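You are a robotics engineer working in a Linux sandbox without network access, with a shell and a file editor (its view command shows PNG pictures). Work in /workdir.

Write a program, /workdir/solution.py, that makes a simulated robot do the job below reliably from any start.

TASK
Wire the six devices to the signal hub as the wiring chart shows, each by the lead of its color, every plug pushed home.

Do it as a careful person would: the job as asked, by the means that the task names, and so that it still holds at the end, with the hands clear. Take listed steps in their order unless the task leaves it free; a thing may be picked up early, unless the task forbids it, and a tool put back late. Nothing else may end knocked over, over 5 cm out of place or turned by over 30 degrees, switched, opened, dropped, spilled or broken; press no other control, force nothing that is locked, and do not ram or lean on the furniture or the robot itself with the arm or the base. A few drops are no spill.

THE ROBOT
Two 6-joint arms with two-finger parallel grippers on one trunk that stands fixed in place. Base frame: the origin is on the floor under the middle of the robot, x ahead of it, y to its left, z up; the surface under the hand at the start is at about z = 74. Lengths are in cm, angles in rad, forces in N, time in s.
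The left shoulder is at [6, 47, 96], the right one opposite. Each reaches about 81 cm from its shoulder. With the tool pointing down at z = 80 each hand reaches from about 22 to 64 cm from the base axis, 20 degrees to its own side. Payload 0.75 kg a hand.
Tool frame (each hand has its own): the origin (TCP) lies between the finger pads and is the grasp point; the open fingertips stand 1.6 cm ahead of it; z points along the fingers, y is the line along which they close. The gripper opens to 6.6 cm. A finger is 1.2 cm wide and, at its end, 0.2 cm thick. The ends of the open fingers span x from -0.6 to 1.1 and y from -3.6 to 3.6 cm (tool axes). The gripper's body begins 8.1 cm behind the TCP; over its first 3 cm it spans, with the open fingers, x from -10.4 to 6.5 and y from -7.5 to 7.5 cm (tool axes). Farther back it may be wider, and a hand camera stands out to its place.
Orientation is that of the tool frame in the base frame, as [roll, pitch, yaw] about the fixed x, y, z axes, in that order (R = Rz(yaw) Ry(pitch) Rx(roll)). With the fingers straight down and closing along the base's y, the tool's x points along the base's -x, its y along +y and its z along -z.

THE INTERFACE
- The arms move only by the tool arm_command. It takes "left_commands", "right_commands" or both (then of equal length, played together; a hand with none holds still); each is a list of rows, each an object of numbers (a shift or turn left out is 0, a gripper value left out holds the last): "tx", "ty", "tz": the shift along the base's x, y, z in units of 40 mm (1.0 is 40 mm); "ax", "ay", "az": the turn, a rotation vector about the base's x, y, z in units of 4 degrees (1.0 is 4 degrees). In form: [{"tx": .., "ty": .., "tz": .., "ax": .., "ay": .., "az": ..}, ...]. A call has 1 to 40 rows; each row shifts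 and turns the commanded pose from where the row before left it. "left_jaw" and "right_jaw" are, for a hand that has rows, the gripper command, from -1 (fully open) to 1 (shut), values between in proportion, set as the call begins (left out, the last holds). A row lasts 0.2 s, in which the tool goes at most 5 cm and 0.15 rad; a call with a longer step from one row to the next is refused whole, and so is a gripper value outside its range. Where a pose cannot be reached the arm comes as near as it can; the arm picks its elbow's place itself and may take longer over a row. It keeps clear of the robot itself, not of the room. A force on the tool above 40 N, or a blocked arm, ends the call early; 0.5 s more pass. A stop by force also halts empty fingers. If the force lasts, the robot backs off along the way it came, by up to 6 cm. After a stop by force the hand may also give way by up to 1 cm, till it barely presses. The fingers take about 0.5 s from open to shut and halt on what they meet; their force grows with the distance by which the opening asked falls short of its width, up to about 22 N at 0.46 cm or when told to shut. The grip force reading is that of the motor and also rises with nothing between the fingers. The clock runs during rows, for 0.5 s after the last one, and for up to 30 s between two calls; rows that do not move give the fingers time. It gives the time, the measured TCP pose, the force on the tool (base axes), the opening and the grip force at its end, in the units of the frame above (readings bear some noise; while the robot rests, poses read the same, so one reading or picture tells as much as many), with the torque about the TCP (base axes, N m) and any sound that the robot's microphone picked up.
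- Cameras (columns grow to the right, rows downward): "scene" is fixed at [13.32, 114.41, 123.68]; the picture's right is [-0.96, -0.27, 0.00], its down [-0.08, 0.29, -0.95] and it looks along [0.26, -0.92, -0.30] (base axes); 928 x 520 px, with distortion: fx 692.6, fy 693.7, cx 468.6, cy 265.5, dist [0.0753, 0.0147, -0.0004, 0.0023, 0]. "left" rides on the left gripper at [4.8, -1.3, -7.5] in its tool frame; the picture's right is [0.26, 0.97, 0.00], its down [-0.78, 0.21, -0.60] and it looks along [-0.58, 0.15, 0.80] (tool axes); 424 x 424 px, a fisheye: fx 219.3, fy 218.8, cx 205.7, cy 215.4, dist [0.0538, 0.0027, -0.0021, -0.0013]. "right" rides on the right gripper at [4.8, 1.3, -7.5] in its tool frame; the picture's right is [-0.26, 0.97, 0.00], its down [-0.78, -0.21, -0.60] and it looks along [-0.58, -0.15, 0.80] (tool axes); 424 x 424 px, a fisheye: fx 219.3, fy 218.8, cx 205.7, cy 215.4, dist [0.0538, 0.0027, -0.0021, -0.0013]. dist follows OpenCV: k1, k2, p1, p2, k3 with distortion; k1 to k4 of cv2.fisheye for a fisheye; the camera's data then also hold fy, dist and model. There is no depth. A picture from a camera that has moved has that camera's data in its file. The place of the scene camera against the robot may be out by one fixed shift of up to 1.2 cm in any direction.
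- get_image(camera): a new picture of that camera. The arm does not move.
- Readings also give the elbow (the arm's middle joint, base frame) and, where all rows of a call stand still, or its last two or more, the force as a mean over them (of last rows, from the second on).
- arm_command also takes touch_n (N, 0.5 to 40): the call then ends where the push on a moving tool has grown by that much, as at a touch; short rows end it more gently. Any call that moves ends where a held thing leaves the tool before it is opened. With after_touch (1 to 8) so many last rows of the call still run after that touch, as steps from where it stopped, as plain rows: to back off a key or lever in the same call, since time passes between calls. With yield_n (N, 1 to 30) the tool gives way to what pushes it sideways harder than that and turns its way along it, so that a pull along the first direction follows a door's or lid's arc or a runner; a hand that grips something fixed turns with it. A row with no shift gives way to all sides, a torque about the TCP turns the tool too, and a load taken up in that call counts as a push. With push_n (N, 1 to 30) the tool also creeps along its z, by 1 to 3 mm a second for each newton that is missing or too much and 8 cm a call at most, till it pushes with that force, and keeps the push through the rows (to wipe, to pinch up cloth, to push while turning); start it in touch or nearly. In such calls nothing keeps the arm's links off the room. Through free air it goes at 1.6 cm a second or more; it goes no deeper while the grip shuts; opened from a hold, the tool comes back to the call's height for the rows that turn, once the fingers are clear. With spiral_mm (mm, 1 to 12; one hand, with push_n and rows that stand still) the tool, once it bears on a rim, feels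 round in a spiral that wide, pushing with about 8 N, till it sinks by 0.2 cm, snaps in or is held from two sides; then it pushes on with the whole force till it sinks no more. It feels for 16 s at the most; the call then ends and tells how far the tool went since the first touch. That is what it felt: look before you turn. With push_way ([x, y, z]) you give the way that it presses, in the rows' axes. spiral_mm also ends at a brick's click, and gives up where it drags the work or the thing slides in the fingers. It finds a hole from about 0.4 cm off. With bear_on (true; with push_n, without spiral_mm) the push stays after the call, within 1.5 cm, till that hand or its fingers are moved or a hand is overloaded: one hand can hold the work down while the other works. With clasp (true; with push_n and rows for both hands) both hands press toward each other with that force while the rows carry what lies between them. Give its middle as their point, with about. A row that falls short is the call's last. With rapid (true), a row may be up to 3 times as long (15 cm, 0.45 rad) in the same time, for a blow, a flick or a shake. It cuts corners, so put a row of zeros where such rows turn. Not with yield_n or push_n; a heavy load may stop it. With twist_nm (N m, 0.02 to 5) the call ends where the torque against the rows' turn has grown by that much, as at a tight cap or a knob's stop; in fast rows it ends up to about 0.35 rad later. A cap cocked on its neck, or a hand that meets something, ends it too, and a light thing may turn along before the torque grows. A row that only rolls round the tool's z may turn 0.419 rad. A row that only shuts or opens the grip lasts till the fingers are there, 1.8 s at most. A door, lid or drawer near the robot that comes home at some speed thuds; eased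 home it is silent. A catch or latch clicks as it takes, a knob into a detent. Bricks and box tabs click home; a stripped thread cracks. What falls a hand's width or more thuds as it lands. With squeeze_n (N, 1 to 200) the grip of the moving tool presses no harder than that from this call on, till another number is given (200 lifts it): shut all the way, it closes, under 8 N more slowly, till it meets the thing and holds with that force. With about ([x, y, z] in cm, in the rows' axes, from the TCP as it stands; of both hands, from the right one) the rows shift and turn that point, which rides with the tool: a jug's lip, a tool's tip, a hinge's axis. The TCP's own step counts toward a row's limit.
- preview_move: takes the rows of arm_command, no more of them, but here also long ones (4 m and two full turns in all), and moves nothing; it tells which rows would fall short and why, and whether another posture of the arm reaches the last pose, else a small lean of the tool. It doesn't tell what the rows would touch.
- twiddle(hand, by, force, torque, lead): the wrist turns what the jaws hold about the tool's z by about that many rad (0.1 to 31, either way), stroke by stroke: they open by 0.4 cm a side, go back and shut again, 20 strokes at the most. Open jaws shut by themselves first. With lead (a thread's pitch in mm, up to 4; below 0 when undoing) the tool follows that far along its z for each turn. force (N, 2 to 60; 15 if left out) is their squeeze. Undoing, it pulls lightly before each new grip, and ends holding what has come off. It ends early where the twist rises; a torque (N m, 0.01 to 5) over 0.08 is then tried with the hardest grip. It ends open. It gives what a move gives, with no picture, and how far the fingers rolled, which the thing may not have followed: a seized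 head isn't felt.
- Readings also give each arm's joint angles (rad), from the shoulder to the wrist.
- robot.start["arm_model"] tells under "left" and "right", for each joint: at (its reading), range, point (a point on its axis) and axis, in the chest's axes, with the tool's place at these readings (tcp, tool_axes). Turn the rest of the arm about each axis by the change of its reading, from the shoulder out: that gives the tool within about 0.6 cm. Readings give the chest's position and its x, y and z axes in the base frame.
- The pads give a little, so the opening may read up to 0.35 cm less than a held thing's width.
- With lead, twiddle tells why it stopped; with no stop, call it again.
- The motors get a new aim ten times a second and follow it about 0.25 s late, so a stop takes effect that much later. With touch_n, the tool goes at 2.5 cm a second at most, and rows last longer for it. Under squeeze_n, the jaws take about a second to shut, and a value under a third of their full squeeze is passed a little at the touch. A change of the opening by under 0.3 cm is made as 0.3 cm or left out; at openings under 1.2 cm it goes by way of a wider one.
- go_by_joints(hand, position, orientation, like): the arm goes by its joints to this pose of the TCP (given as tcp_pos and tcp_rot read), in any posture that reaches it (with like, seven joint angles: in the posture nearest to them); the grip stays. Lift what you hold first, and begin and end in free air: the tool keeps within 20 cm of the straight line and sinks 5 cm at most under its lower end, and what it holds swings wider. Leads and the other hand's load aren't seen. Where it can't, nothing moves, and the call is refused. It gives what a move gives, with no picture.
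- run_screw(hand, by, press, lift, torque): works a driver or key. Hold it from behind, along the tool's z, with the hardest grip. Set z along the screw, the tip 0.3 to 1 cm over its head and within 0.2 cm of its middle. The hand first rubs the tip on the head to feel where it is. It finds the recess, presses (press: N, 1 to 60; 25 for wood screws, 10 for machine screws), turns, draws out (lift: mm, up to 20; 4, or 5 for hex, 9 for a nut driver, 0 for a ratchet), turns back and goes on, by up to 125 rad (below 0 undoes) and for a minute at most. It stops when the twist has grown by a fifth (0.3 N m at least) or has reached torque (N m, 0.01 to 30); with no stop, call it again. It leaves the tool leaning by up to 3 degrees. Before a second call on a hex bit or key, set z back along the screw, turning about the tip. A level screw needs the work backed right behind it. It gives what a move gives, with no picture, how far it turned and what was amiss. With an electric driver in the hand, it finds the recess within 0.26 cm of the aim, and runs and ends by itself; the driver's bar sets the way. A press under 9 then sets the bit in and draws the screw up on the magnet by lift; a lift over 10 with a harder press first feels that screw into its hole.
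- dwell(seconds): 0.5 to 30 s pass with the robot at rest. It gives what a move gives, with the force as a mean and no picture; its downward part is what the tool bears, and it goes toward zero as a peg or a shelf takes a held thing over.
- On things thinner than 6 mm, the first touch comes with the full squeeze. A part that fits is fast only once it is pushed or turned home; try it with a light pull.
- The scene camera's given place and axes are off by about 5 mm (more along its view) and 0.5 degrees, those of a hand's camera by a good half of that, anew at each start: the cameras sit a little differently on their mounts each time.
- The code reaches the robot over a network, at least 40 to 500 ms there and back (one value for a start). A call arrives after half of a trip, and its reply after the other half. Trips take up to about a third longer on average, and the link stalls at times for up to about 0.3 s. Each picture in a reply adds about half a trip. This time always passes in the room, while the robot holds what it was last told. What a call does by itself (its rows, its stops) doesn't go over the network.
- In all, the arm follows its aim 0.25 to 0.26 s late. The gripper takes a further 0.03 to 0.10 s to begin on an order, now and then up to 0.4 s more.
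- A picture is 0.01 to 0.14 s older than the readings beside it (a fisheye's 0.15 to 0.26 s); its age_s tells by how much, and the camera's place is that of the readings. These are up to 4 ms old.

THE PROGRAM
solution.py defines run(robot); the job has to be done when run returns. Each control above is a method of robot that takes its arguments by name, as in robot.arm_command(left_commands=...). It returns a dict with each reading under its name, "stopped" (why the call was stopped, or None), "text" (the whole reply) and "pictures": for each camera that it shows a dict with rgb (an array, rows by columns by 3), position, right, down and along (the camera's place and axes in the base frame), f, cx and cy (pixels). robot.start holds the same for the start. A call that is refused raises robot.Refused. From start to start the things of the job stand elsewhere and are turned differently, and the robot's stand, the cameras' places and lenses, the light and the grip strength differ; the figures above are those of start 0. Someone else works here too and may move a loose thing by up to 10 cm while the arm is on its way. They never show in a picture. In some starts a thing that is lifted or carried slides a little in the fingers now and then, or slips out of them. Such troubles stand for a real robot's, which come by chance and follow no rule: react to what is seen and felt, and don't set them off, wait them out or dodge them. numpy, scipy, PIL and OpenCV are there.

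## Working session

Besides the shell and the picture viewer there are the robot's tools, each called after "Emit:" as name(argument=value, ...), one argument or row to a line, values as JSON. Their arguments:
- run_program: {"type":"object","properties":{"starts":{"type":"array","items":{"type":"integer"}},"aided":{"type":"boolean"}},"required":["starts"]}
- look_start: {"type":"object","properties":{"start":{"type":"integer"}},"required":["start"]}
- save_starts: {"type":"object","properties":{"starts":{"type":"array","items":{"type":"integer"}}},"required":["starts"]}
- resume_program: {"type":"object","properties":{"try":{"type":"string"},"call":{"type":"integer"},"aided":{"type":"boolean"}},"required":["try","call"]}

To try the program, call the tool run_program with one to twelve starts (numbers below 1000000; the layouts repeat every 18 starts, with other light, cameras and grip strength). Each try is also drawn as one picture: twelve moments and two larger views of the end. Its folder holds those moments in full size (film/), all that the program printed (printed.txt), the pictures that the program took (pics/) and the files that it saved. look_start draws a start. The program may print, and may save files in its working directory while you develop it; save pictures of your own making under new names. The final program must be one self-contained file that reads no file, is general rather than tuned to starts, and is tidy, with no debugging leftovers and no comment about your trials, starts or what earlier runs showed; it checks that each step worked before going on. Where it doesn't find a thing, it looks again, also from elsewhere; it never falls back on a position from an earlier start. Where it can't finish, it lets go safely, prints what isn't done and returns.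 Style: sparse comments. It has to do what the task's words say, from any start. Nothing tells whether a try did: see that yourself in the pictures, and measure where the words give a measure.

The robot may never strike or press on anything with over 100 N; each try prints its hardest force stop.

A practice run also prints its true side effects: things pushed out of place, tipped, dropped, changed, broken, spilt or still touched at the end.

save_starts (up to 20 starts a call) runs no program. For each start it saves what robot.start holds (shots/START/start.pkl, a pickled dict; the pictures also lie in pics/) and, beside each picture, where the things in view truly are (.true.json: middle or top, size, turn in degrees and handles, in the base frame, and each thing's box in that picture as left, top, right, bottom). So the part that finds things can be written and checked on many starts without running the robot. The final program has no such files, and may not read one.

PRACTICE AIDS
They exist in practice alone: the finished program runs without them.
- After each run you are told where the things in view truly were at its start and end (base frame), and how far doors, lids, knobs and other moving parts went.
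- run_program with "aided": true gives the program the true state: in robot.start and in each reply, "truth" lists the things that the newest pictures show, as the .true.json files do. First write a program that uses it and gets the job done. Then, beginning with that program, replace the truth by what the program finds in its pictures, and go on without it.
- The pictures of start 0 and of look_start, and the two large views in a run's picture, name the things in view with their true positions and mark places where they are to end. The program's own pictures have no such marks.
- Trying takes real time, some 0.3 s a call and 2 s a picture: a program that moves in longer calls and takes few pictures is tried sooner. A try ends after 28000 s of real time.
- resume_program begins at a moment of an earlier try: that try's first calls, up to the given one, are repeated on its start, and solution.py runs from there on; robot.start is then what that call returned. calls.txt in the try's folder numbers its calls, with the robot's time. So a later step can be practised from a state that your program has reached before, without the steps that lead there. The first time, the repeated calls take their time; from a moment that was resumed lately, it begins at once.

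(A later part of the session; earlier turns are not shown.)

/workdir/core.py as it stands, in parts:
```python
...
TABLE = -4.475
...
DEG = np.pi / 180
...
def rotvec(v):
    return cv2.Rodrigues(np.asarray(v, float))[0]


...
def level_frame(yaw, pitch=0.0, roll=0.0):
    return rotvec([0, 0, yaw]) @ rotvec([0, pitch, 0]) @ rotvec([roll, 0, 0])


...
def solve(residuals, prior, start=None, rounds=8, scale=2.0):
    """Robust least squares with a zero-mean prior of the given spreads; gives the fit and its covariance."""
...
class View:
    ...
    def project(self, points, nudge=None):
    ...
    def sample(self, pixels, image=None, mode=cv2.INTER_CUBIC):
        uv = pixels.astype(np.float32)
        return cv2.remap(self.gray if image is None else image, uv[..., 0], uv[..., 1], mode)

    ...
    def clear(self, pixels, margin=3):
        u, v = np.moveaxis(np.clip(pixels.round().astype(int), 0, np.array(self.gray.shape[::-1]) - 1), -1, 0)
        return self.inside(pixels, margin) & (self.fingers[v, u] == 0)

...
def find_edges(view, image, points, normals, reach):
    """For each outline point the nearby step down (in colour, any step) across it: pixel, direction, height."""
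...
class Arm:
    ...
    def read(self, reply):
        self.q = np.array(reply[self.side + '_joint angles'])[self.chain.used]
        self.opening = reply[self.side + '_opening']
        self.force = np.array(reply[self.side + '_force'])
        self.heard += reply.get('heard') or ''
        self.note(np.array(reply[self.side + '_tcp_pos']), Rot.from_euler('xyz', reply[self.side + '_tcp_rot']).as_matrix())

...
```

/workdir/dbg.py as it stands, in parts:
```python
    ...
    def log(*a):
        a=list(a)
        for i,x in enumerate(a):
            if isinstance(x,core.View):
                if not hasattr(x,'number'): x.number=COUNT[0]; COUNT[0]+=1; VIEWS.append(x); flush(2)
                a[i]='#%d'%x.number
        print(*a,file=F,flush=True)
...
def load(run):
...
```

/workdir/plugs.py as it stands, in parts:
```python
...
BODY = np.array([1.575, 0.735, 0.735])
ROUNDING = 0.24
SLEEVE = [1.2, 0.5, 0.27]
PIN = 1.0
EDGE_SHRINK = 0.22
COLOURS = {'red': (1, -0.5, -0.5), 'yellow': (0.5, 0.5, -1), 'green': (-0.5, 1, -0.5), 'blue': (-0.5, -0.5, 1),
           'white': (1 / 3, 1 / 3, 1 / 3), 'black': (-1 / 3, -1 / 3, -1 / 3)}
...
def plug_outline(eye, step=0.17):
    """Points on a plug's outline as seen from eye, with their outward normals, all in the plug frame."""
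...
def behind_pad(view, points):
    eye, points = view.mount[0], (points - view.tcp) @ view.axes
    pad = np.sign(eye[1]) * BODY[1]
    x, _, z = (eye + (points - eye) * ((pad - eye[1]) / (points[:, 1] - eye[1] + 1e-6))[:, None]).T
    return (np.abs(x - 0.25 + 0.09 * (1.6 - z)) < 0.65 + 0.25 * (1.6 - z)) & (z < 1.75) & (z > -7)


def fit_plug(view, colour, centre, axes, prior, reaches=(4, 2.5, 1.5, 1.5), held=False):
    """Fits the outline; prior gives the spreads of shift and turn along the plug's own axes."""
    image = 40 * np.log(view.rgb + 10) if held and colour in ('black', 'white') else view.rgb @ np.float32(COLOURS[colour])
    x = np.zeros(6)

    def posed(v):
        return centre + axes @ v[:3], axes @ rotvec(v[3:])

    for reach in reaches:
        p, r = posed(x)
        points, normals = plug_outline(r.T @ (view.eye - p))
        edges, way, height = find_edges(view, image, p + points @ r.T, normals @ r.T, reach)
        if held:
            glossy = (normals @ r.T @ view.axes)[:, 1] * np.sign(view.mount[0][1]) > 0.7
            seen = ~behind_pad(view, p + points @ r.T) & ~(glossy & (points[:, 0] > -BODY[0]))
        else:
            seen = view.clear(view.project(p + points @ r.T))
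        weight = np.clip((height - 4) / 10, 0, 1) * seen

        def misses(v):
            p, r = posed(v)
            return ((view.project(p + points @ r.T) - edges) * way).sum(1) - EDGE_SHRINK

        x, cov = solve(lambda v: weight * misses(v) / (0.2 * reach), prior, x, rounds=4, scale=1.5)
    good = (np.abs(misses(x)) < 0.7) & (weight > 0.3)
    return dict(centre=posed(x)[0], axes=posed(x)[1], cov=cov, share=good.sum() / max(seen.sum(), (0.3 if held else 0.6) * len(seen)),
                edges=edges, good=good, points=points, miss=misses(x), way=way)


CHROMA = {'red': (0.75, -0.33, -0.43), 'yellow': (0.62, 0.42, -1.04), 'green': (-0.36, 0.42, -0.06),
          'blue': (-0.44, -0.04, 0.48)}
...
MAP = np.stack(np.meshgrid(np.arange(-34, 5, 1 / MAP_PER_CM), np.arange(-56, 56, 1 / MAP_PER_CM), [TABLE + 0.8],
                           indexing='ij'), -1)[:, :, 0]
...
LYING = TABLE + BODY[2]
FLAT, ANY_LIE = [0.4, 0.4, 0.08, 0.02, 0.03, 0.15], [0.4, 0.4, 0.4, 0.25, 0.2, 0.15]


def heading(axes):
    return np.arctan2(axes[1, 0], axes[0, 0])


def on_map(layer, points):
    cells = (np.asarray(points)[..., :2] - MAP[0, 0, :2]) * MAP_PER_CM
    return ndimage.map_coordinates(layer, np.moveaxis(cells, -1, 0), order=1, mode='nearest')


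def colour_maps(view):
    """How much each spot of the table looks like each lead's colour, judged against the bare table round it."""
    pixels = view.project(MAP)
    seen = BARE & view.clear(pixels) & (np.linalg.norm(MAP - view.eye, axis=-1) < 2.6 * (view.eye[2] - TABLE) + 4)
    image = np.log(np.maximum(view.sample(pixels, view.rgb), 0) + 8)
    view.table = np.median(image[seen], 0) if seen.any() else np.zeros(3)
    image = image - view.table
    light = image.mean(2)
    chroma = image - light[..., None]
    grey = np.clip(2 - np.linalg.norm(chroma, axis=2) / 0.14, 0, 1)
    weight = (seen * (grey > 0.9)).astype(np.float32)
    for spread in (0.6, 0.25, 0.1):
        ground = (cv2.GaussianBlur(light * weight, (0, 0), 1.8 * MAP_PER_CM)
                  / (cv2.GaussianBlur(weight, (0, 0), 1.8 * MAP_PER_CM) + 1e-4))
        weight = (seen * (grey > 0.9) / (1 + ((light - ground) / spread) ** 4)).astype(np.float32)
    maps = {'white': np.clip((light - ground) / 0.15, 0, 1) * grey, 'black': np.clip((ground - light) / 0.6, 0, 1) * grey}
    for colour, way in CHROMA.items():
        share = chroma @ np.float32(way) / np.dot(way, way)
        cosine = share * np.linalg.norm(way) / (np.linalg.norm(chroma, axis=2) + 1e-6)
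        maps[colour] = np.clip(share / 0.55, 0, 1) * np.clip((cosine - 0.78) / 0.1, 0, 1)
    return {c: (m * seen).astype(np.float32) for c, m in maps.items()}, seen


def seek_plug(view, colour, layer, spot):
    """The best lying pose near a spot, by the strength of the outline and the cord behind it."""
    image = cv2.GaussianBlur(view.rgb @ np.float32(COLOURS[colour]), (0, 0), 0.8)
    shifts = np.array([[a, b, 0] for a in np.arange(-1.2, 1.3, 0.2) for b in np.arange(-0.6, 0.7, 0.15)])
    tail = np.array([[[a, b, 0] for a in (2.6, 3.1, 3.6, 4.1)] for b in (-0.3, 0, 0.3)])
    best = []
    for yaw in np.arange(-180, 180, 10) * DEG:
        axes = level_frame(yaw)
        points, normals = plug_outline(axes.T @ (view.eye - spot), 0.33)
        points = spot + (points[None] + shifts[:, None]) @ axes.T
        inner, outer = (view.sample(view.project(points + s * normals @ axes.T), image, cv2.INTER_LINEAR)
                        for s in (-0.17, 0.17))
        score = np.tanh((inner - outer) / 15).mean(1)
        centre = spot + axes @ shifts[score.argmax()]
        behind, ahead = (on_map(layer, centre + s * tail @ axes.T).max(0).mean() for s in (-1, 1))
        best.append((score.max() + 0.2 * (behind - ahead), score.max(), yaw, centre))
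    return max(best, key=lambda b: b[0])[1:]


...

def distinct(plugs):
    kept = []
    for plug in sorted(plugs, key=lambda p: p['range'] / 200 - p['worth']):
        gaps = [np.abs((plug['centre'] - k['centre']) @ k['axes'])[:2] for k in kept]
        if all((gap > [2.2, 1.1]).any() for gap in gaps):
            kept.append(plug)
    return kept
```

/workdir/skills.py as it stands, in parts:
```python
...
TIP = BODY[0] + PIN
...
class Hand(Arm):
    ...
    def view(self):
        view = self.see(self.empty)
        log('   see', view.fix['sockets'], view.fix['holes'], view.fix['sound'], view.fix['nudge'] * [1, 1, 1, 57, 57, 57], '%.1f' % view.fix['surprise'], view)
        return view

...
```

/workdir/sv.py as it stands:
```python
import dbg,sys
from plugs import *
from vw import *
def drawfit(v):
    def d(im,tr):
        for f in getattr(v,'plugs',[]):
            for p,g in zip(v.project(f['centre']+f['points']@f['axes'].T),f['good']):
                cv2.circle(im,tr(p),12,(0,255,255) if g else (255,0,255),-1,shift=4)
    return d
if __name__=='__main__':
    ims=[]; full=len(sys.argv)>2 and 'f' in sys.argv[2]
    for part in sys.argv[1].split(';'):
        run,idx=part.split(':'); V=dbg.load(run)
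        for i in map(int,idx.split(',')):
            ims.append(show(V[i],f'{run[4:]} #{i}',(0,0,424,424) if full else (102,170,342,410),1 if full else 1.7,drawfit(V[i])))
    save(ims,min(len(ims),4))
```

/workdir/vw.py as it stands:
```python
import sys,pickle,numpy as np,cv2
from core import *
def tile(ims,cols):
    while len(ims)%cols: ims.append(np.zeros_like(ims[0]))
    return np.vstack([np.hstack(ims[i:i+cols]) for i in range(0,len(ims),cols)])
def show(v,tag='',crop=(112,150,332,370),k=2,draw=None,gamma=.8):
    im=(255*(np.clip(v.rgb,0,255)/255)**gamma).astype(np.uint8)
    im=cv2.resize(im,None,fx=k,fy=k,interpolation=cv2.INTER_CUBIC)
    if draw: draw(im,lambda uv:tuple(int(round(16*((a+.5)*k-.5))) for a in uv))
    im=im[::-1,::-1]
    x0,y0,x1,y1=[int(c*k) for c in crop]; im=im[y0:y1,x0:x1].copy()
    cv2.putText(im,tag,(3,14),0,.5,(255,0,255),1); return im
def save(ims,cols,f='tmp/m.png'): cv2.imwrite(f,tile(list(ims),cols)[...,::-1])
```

View /workdir/start0/pics/000_scene.png

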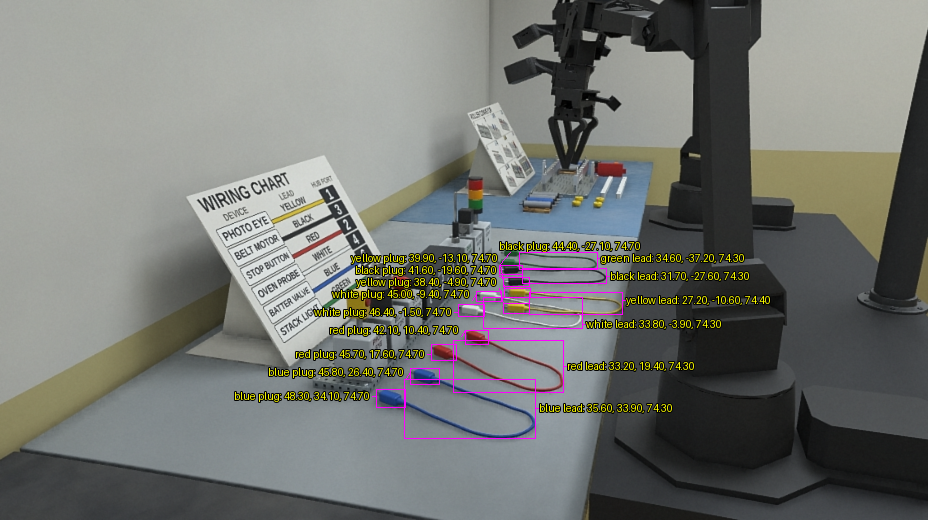

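```bash
cd /workdir && python3 - <<'P'
import json,glob
for f in sorted(glob.glob('shots/0/pics/*.true.json')):
    T=json.load(open(f)); T=T['things'] if isinstance(T,dict) else T
    print(f)
    for t in T:
        if 'plug' not in t['name'] and 'lead' not in t['name']: print('  ',{k:v for k,v in t.items() if k!='box'})
P
grep -n -B14 -A1 "out of reach with this grip" runs/015_start14/log.txt | cut -c1-170 | head -40
```

```text
shots/0/pics/000_left.true.json
shots/0/pics/000_right.true.json
shots/0/pics/000_scene.true.json
637-   go right [-9.  -1.5 42. ] miss 1.09 [-0.93  1.4   1.03] [ -4. -13.  -8.]  snap
638-   go right [-9.  -1.5 30. ] miss 0.38 [-1.05  1.14  1.42] [ 4. 11.  1.]  snap
639-   go right [ -7.01 -16.5    5.  ] miss 0.92 [-1.2   0.53  1.8 ] [2. 2. 4.]  snap
640-   go right [ -7.01 -16.5    1.15] miss 0.12 [-1.35  0.52  1.96] [-4. -4.  4.]  snap
641-   see [6] 23 True [-0.03 -0.01  0.   -0.09  0.24 -0.18] 1.1 #134
642-   hold 0.82 3 [ 0.87 -0.   -1.12] [ 0.12 -4.27  0.71]
643-   tip [-3.47 -0.1  -0.04]
644-   go right [ -4.82 -16.49   1.18] miss 0.21 [-1.33  0.49  1.9 ] [-6. -5.  3.]  snap
645-   see [] 25 True [-0.01 -0.02  0.01 -0.02  0.    0.08] 0.5 #135
646-   hold 0.91 3 [ 0.86  0.   -1.11] [ 0.22 -5.04  0.95]
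647-   tip [-1.39  0.08 -0.15]
648-   go right [ -4.   -16.48   1.19] miss 0.20 [-1.26  0.49  1.82] [-7. -5.  3.]  snap
649-   see [] 25 True [-0.04  0.01 -0.03  0.01  0.05  0.05] 1.1 #136
650-   hold 0.78 3 [ 0.87 -0.   -1.13] [ 0.32 -5.36  0.92]
651:FAILED the socket is out of reach with this grip
652-   lay spot (-3.7800000000000002, array([-10., -17.]), -0.25481807079117214)
```

```bash
cd /workdir && for s in 0 3 7; do echo $s; grep -B3 "not where it was" runs/015_start$s/log.txt | grep -E "see|spot" | cut -c1-150 | sed -E 's/see.*#/#/' | paste - - | head -8; done; grep -A12 "white \[-1[01]" runs/015_start3/log.txt | grep -E "hold|shut|spot|see"| sed -E 's/see.*#/#/' | tail -12
```

```text
0
   #140	   spot [-17.83 -12.99  -2.97] [26.9  16.47 -3.97] 54 [0.3, 0.4]
   #147	   spot [-17.99 -13.15  -2.86] [37.93  5.54 -1.91] 53 [0.33, 0.36]
   #154	   spot [-17.43 -11.12  -3.71] [-0.79  0.61  0.  ] -68 [0.2, 0.38]
   #161	   spot [-17.74 -12.9   -2.96] [29.81 18.23 -4.9 ] 55 [0.3, 0.36]
   #168	   spot [-17.75 -12.85  -3.02] [29.3  18.23 -4.81] 54 [0.35, 0.4]
   #175	   spot [-17.28 -10.95  -3.68] [-0.81  0.86  0.01] -73 [0.12, 0.4]
   #182	   spot [-18.01 -13.25  -2.87] [30.06  6.03 -1.62] 52 [0.33, 0.42]
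   #189	   spot [-17.79 -12.9   -2.91] [34.54 17.55 -5.5 ] 55 [0.3, 0.38]
3
   #88	   spot [-15.74 -10.55  -3.65] [-4.51 -1.87 -0.07] -96 [0.37, 0.49]
   #98	   spot [-15.77 -10.57  -3.62] [-4.75 -1.72 -0.07] -95 [0.33, 0.43]
   #103	   spot [-16.92 -12.06  -3.61] [ 1.37  2.85 -0.03] 59 [0.1, 0.49]
   #143	   spot [-14.23   9.65  -3.76] [ 1.2  -1.2   0.01] -39 [0.35, 0.41]
   #169	   spot [-12.88   0.43  -3.43] [16.64 -2.59  0.38] -38 [0.49, 0.37]
   #182	   spot [-12.95   0.53  -3.32] [ 9.41 -0.48  0.04] -39 [0.52]
7
   #110	   spot [-13.95  10.27  -3.6 ] [23.43 23.91 -5.04] 99 [0.46, 0.49, 0.4]
   #115	   spot [-13.81   8.51  -2.19] [27.09 21.7  -5.3 ] 101 [0.32, 0.29, 0.17]
   #120	   spot [-14.08   9.23  -2.98] [20.62 12.71 -2.32] 88 [0.43, 0.53]
   #125	   spot [-13.82   8.71  -2.36] [29.16 21.48 -5.66] 99 [0.27, 0.32, 0.19]
   #200
   spot [-11.27 -16.58  -3.36] [37.64 -2.01  0.69] -60 [0.43, 0.87]
   #201
   spot [-11.31 -16.5   -3.35] [41.53  0.11 -0.04] -61 [0.95, 0.6]
   shut 1.97 [-0.01  0.03  0.09] 0.7 0.7
   #202
   hold 0.43 35 [ 0.59  0.   -1.39] [ 0.   -0.07  0.  ]
   lay spot (-3.54, array([ -8., -15.]), -0.18500490071139897)
```

```bash
cd /workdir && rm -f tmp/m.png; python3 sv.py "015_start0:139,140,147;015_start3:87,88,143,169,182;015_start7:110,120;015_start3:201,202" f; python3 - <<'P'
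import json
T=json.load(open('/workdir/shots/0/pics/000_scene.true.json')); T=T['things'] if isinstance(T,dict) else T
print([t['name'] for t in T]); print(T[0])
P
```

```text
['yellow lead', 'yellow plug', 'yellow plug', 'black lead', 'black plug', 'black plug', 'red lead', 'red plug', 'red plug', 'white lead', 'white plug', 'white plug', 'blue lead', 'blue plug', 'blue plug', 'green lead']
{'name': 'yellow lead', 'centre': [27.2, -10.6, 74.4], 'corners': [[37.6, -13.4, 74.7], [36.0, -5.0, 74.7], [20.7, -8.2, 74.4], [20.8, -14.7, 74.2]], 'top_z': 74.7, 'box': [529, 292, 622, 314]}
```

View /workdir/tmp/m.png

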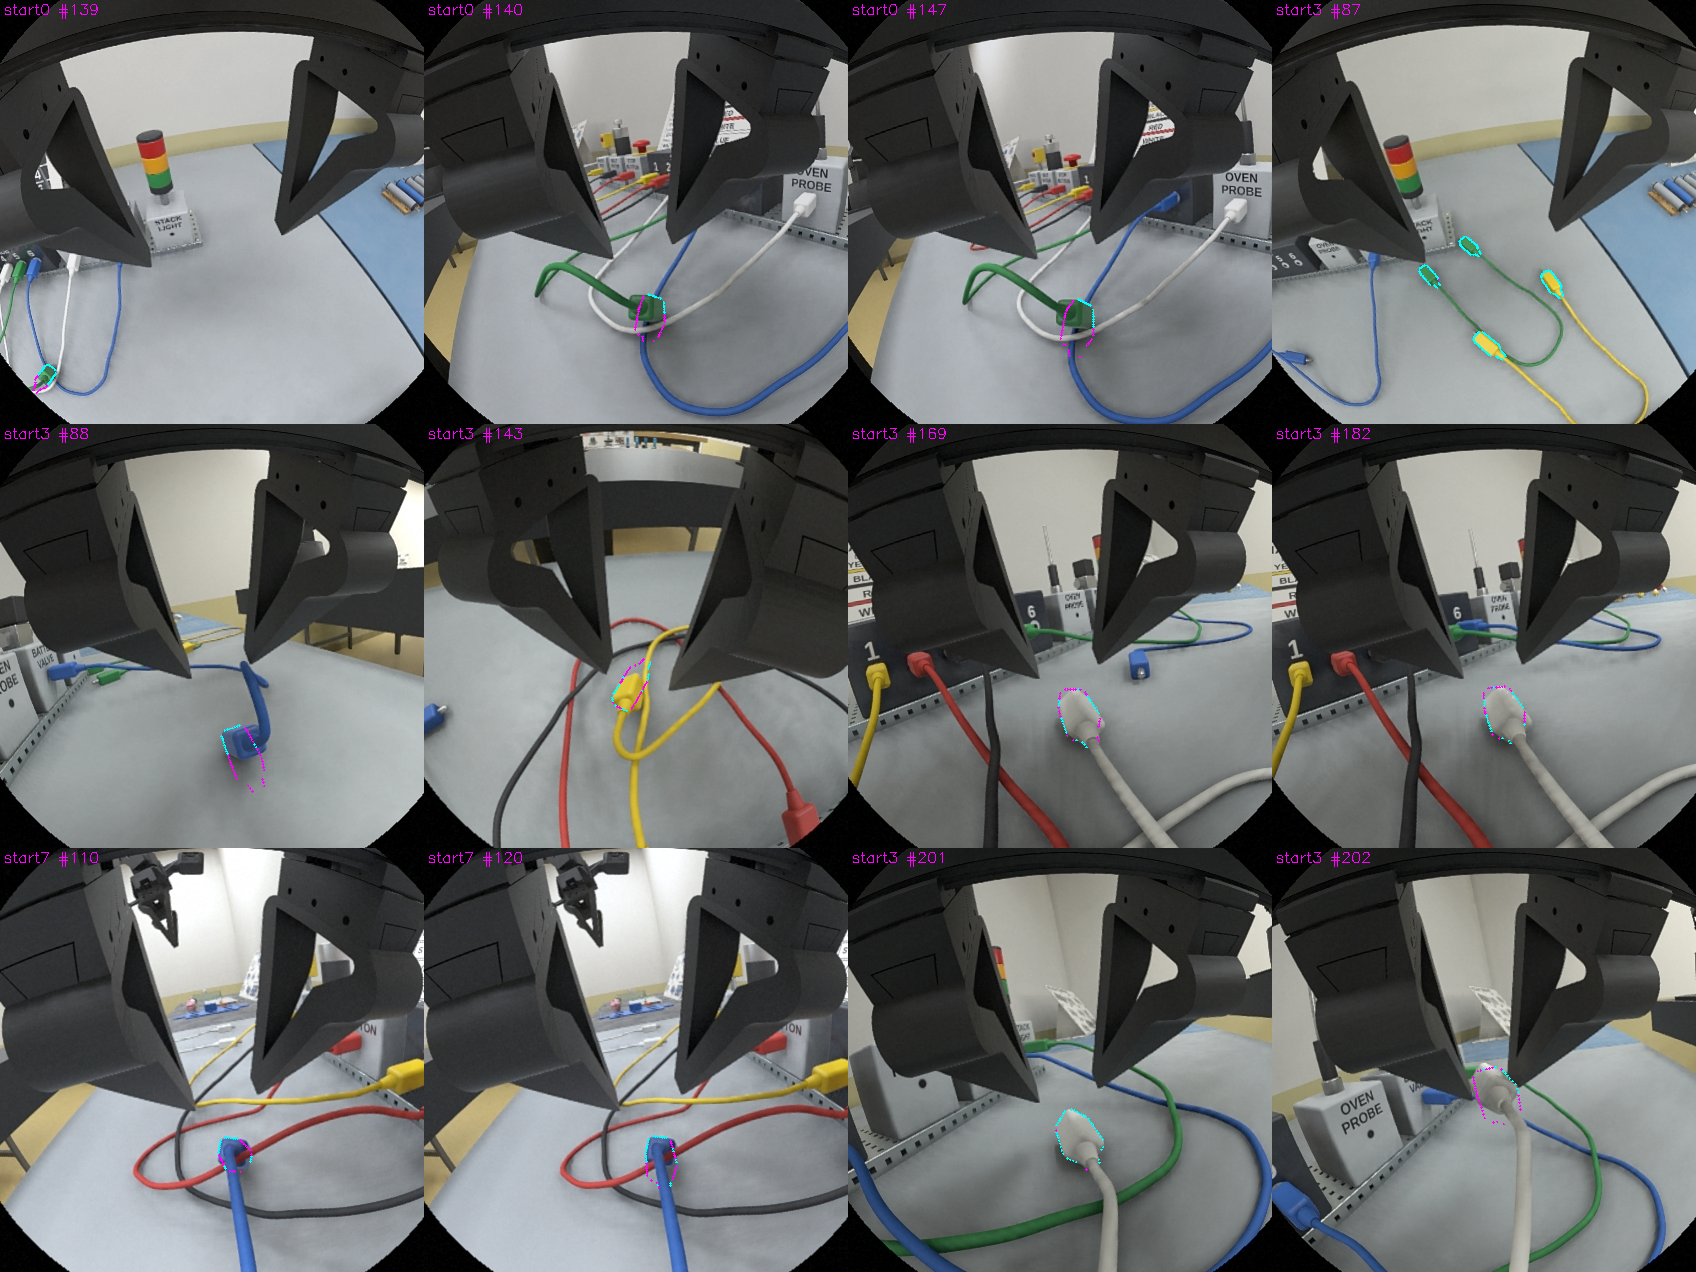

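```bash
cd /workdir && grep -h "   shut" runs/01[2-5]_*/log.txt | awk '{print $2}' | sort -n | uniq -c | tr '\n' ';'; echo; mkdir -p old/v15 && cp core.py plugs.py skills.py job.py old/v15/
python3 - <<'P'
import re
s=open('plugs.py').read()
s=s.replace("PIN = 1.0\n","TIP = BODY[0] + 1.0\n")
s=s.replace("    pad = np.sign(eye[1]) * BODY[1]\n","    pad = np.sign(eye[1]) * view.opening / 2\n")
a=s.index("def fit_plug"); b=s.index("CHROMA =")
s=s[:a]+'''def fit_plug(view, colour, centre, axes, roll, prior, reaches=(4, 2.5, 1.5, 1.5), held=False):
    """Fits the outline; prior gives the spreads of shift and turn along the axes, which leave out the plug's roll."""
    image = 40 * np.log(view.rgb + 10) if held and colour in ('black', 'white') else view.rgb @ np.float32(COLOURS[colour])
    x = np.zeros(6)

    def posed(v):
        return centre + axes @ v[:3], axes @ rotvec(v[3:] * [0, 1, 1]) @ rotvec([roll + v[3], 0, 0])

    for reach in reaches:
        p, r = posed(x)
        points, normals = plug_outline(r.T @ (view.eye - p))
        edges, way, height = find_edges(view, image, p + points @ r.T, normals @ r.T, reach)
        if held:
            glossy = (normals @ r.T @ view.axes)[:, 1] * np.sign(view.mount[0][1]) > 0.7
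            seen = ~behind_pad(view, p + points @ r.T) & ~(glossy & (points[:, 0] > -BODY[0]))
        else:
            seen = view.clear(view.project(p + points @ r.T))
        weight = np.clip((height - 4) / 10, 0, 1) * seen

        def misses(v):
            p, r = posed(v)
            return ((view.project(p + points @ r.T) - edges) * way).sum(1) - EDGE_SHRINK

        x, _ = solve(lambda v: weight * misses(v) / (0.2 * reach), prior, x, rounds=4, scale=1.5)
    good = (np.abs(misses(x)) < 0.7) & (weight > 0.3)
    return dict(colour=colour, centre=posed(x)[0], axes=axes @ rotvec(x[3:] * [0, 1, 1]), roll=roll + x[3],
                good=good, points=points @ rotvec([roll + x[3], 0, 0]).T,  # debug
                share=good.sum() / max(seen.sum(), (0.3 if held else 0.6) * len(seen)))


'''+s[b:]
a=s.index("def seek_plug"); b=s.index("def distinct")
s=s[:a]+'''def along_sight(view, points, z=MAP[0, 0, 2]):
    return view.eye + (points - view.eye) * (z - view.eye[2]) / (points[..., 2:] - view.eye[2])


def seek_plug(view, colour, spot, lies):
    """Poses of a plug that rests near a spot, ranked by the strength of the outline and the cord behind it."""
    image = cv2.GaussianBlur(view.rgb @ np.float32(COLOURS[colour]), (0, 0), 0.8)
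    shifts = np.array([[a, b, 0] for a in np.arange(-1.2, 1.3, 0.2) for b in np.arange(-0.6, 0.7, 0.15)])
    poses = []
    for (dip, roll), yaw in itertools.product(np.array(lies) * DEG, np.arange(-180, 180, 12) * DEG):
        rolled = level_frame(yaw, dip, roll)
        height = max(np.abs(rolled[2]) @ (BODY - ROUNDING) + ROUNDING, TIP * np.sin(dip) + 0.15)
        middle = along_sight(view, spot, TABLE + height)
        centres = middle + shifts @ level_frame(yaw).T
        points, normals = plug_outline(rolled.T @ (view.eye - middle), 0.33)
        inner, outer = (view.sample(view.project(centres[:, None] + (points + s * normals) @ rolled.T), image, cv2.INTER_LINEAR)
                        for s in (-0.17, 0.17))
        edge = np.tanh((inner - outer) / 15).mean(1)
        pose = dict(colour=colour, centre=centres[edge.argmax()], axes=level_frame(yaw, dip), roll=roll)
        poses.append((edge.max() + 0.2 * cord_behind(view, pose), edge.max(), pose))
    return sorted(poses, key=lambda p: -p[0])


def cord_behind(view, plug):
    tail = np.array([[[a, b, 0] for a in (2.6, 3.1, 3.6, 4.1)] for b in (-0.3, 0, 0.3)]) @ plug['axes'].T
    behind, ahead = (on_map(view.maps[plug['colour']], along_sight(view, plug['centre'] + s * tail)).max(0).mean()
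                     for s in (-1, 1))
    return behind - ahead


def rate_plug(view, pose, prior):
    """Fits a plug from a rough pose; its worth tells how surely it is one, and lies so."""
    plug = fit_plug(view, pose['colour'], pose['centre'], pose['axes'], pose['roll'], prior, (3, 2, 1.5, 1.5))
    middle = np.array([[a, b, 0] for a in np.linspace(-1.1, 1.1, 5) for b in (-0.3, 0, 0.3)]) @ plug['axes'].T
    fill = on_map(view.maps[plug['colour']], along_sight(view, plug['centre'] + middle)).mean()
    plug['worth'] = plug['share'] * min(fill / 0.7, 1) - 0.1 * (1 - cord_behind(view, plug)) - 0.1 * (prior is ANY_LIE)
    plug['range'] = np.linalg.norm(plug['centre'] - view.eye)
    return plug


def find_plugs(view, colour, where, lies, most):
    """Loose plugs of a colour within the masked part of the table, the clearest first."""
    disc = cv2.getStructuringElement(cv2.MORPH_ELLIPSE, (7, 7)).astype(np.float32)
    solid = cv2.filter2D(view.maps[colour], -1, disc / disc.sum())
    peaks, found = cv2.GaussianBlur(solid, (0, 0), 3) * (solid > 0.62) * where, []
    while peaks.max() > 0 and len(found) < most:
        spot = MAP.reshape(-1, 3)[peaks.argmax()]
        peaks[np.linalg.norm(MAP - spot, axis=-1) < 1.3] = 0
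        poses = seek_plug(view, colour, spot, lies)
        if lies is LEVEL:
            fits = [rate_plug(view, poses[0][2], prior) for prior in (FLAT, ANY_LIE)]
        else:
            fits = [rate_plug(view, pose[2], ANY_LIE) for pose in poses[:10]]
        found.append(max(fits, key=lambda f: f['worth']))
        found[-1]['worth'] *= min(poses[0][1] / 0.8, 1)
        if found[-1]['worth'] > 0.5:
            peaks[covered(view, found[-1])] = 0
    return distinct(found)


def covered(view, plug):
    """The part of the table that a plug hides."""
    spine = along_sight(view, plug['centre'] + np.outer(np.arange(-2.4, 2, 0.6), plug['axes'][:, 0]))
    return np.linalg.norm(MAP[:, :, None] - spine, axis=-1).min(-1) < 1.1


'''+s[b:]
s=s.replace('''FLAT, ANY_LIE = [0.4, 0.4, 0.08, 0.02, 0.03, 0.15], [0.4, 0.4, 0.4, 0.25, 0.2, 0.15]
''','''FLAT, ANY_LIE = [0.4, 0.4, 0.08, 0.02, 0.03, 0.15], [0.4, 0.4, 0.4, 0.25, 0.2, 0.15]
LEVEL, PROPPED = [(0, 0)], list(itertools.product((-15, 0, 20, 40, 60), (-30, 0, 30)))
''').replace('''def on_map(''','''def dip(axes):
    """How far a plug points down; small angles count as none."""
    angle = -np.arcsin(axes[2, 0])
    return angle * (abs(angle) > 8 * DEG)


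def on_map(''')
s=s.replace("for (dip, roll), yaw in","for (pitch, roll), yaw in").replace("level_frame(yaw, dip, roll)","level_frame(yaw, pitch, roll)").replace("np.sin(dip)","np.sin(pitch)").replace("level_frame(yaw, dip)","level_frame(yaw, pitch)")
s=s.replace('''    view.table = np.median(image[seen], 0) if seen.any() else np.zeros(3)
    image = image - view.table
''','''    image -= np.median(image[seen], 0) if seen.any() else 0
''')
open('plugs.py','w').write(s)
P
cat > t6.py <<'P'
import dbg,sys,time
from plugs import *
from vw import *
from sv import drawfit
cases=[('015_start0',139,'green',(-18,-14)),('015_start0',140,'green',(-18,-13)),('015_start3',87,'blue',(-16,-10)),('015_start3',88,'blue',(-16,-10)),('015_start3',143,'yellow',(-14,10)),('015_start3',169,'white',(-13,1)),('015_start3',182,'white',(-13,1)),('015_start7',110,'blue',(-14,9)),('015_start7',109,'blue',(-14,9)),('015_start7',108,'blue',(-14,9)),('015_start3',141,'yellow',(-14,10)),('015_start3',168,'white',(-13,1))]
ims=[]
for run,i,c,near in cases:
    v=dbg.load(run)[i]; v.maps,v.seen=colour_maps(v); where=np.linalg.norm(MAP[...,:2]-near,axis=-1)<4
    out=[]
    for lies in (LEVEL,PROPPED):
        t=time.time(); P=find_plugs(v,c,where,lies,2); out+=P[:1]
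        print(run,i,c,len(lies),'%.1fs'%(time.time()-t),[(p['centre'],round(heading(p['axes'])/DEG),round(dip(p['axes'])/DEG),round(p['roll']/DEG),round(p['share'],2),round(p['worth'],2)) for p in P])
    v.plugs=out[-1:]
    u=v.project(np.r_[near,LYING+.5]).round().astype(int).clip(50,374)
    ims.append(show(v,f'{run[4:]} #{i}',(u[0]-50,u[1]-50,u[0]+50,u[1]+50),4,drawfit(v)))
save(ims,4)
P
rm -f tmp/m.png; python3 t6.py
```

```text
      1 0.0;      1 1.36;     37 1.38;     10 1.39;     97 1.4;      8 1.41;      1 1.54;      1 1.56;      2 1.91;      1 1.96;      4 1.97;Traceback (most recent call last):
  File "/workdir/t6.py", line 1, in <module>
    import dbg,sys,time
  File "/workdir/dbg.py", line 1, in <module>
    import sys,os,pickle,numpy as np,skills,core
  File "/workdir/skills.py", line 6, in <module>
    TIP = BODY[0] + PIN
                    ^^^
NameError: name 'PIN' is not defined
```

View /workdir/tmp/m.png

```text
The path /workdir/tmp/m.png does not exist. Please provide a valid path.
```

```bash
cd /workdir && sed -i '/^TIP = BODY\[0\] + PIN/d' skills.py && python3 t6.py
```

```text
015_start0 139 green 1 0.1s [(array([-17.81, -11.57,  -3.86]), -35, 0, 21, 1.0, 0.79)]
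015_start0 139 green 15 0.6s [(array([-18.16, -13.5 ,  -1.69]), 107, 36, 39, 1.0, 0.84)]
015_start0 140 green 1 0.1s [(array([-17.45, -11.21,  -3.71]), -68, 0, 0, 0.42, 0.35)]
015_start0 140 green 15 1.2s [(array([-18.17, -12.49,  -2.25]), 70, 39, 17, 0.83, 0.59)]
015_start3 87 blue 1 0.1s [(array([-15.49,  -9.65,  -3.73]), -95, 0, 1, 0.82, 0.44)]
015_start3 87 blue 15 1.1s [(array([-15.8 , -10.52,  -2.73]), -88, 40, 28, 0.71, 0.24)]
015_start3 88 blue 1 0.1s [(array([-17.03, -11.67,  -3.75]), 52, 0, 2, 0.49, 0.45)]
015_start3 88 blue 15 1.2s [(array([-15.89, -10.64,  -2.95]), -88, 32, -4, 0.92, 0.7), (array([-17.03, -11.69,  -3.76]), 51, 0, 7, 0.54, 0.44)]
015_start3 143 yellow 1 0.1s [(array([-13.6 ,   9.66,  -3.79]), -33, 0, 1, 0.25, 0.17)]
015_start3 143 yellow 15 1.2s [(array([-13.57,   9.44,  -3.06]), 159, 38, 57, 0.83, 0.68)]
015_start3 169 white 1 0.1s [(array([-11.01,  -0.76,  -3.73]), -14, 0, 0, 0.21, 0.05)]
015_start3 169 white 15 0.6s [(array([-12.79,   0.23,  -3.48]), 139, 0, 40, 0.83, 0.05)]
015_start3 182 white 1 0.1s [(array([-11.79,  -0.63,  -3.84]), -34, 0, 0, 0.44, 0.01)]
015_start3 182 white 15 0.6s [(array([-11.96,  -0.26,  -3.53]), 126, -14, 40, 0.56, -0.02)]
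015_start7 110 blue 1 0.1s [(array([-13.8 ,   9.73,  -3.75]), 86, 0, 1, 0.4, 0.31)]
015_start7 110 blue 15 1.1s [(array([-14.07,   9.62,  -2.59]), 92, 40, 22, 0.71, 0.46)]
015_start7 109 blue 1 0.0s []
015_start7 109 blue 15 0.0s []
015_start7 108 blue 1 0.1s [(array([-13.66,   8.08,  -3.75]), 78, -25, -2, 0.75, 0.31)]
015_start7 108 blue 15 0.6s [(array([-13.57,   8.81,  -3.45]), -56, 35, 16, 1.0, 0.8)]
015_start3 141 yellow 1 0.1s [(array([-13.12,   9.65,  -2.67]), 152, 15, -19, 0.85, 0.65)]
015_start3 141 yellow 15 1.1s [(array([-13.16,   9.7 ,  -2.57]), 152, 16, -21, 0.86, 0.66)]
015_start3 168 white 1 0.1s [(array([-13.4 ,   0.97,  -2.98]), -39, 0, 12, 0.62, 0.47)]
015_start3 168 white 15 0.6s [(array([-13.17,   0.64,  -3.31]), -40, 0, 52, 0.96, 0.8)]
```

View /workdir/tmp/m.png

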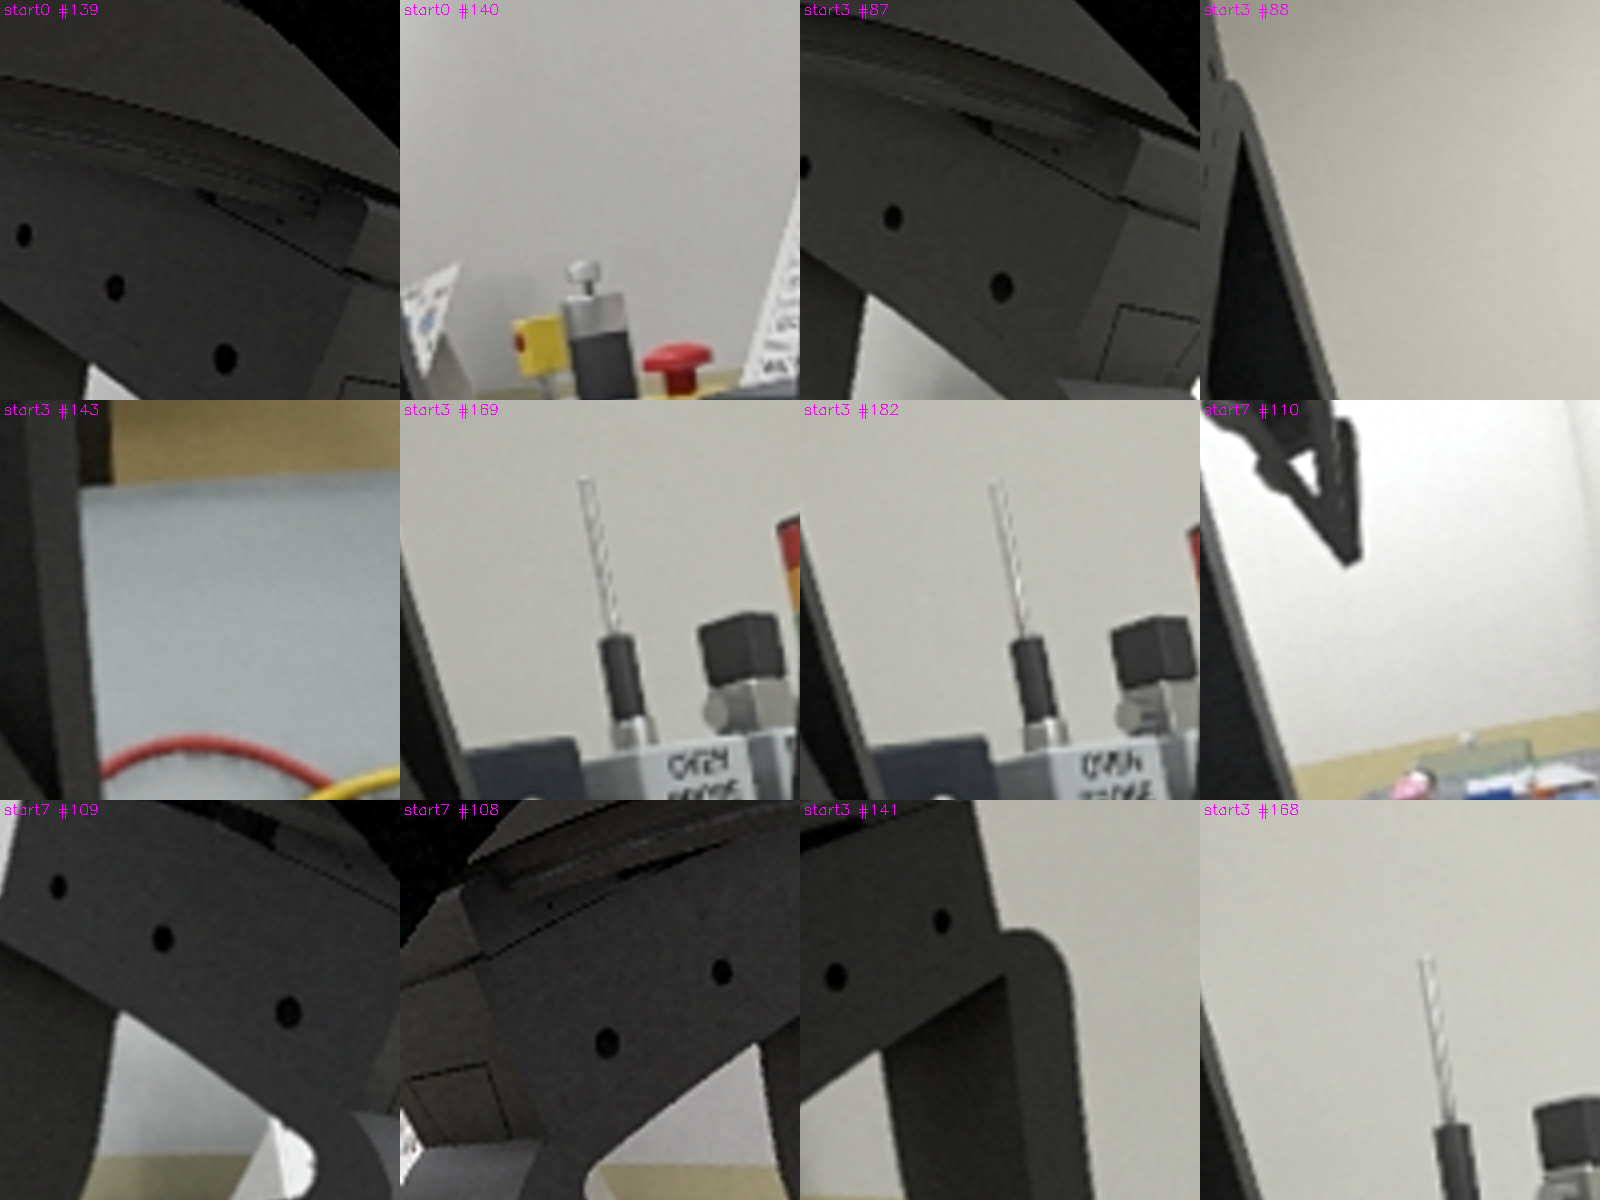

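```bash
cd /workdir && cat vw.py; sed -i 's/(u\[0\]-50,u\[1\]-50,u\[0\]+50,u\[1\]+50),4/(u[0]-50,u[1]-50,u[0]+50,u[1]+50),3/' t6.py; python3 - <<'P'
import dbg,numpy as np
from plugs import *
v=dbg.load('015_start0')[140]; print(v.project(np.r_[(-18,-13),LYING+.5]), v.project(np.array([-18,-13,LYING+.5])))
P
```

```text
import sys,pickle,numpy as np,cv2
from core import *
def tile(ims,cols):
    while len(ims)%cols: ims.append(np.zeros_like(ims[0]))
    return np.vstack([np.hstack(ims[i:i+cols]) for i in range(0,len(ims),cols)])
def show(v,tag='',crop=(112,150,332,370),k=2,draw=None,gamma=.8):
    im=(255*(np.clip(v.rgb,0,255)/255)**gamma).astype(np.uint8)
    im=cv2.resize(im,None,fx=k,fy=k,interpolation=cv2.INTER_CUBIC)
    if draw: draw(im,lambda uv:tuple(int(round(16*((a+.5)*k-.5))) for a in uv))
    im=im[::-1,::-1]
    x0,y0,x1,y1=[int(c*k) for c in crop]; im=im[y0:y1,x0:x1].copy()
    cv2.putText(im,tag,(3,14),0,.5,(255,0,255),1); return im
def save(ims,cols,f='tmp/m.png'): cv2.imwrite(f,tile(list(ims),cols)[...,::-1])
[198.39 103.99] [198.39 103.99]
```

```bash
cd /workdir && sed -i 's/u=v.project(np.r_\[near,LYING+.5\]).round()/u=(423-v.project(np.r_[near,LYING+.5])).round()/' t6.py; rm tmp/m.png; python3 t6.py >/dev/null
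```

```text
(no output)
```

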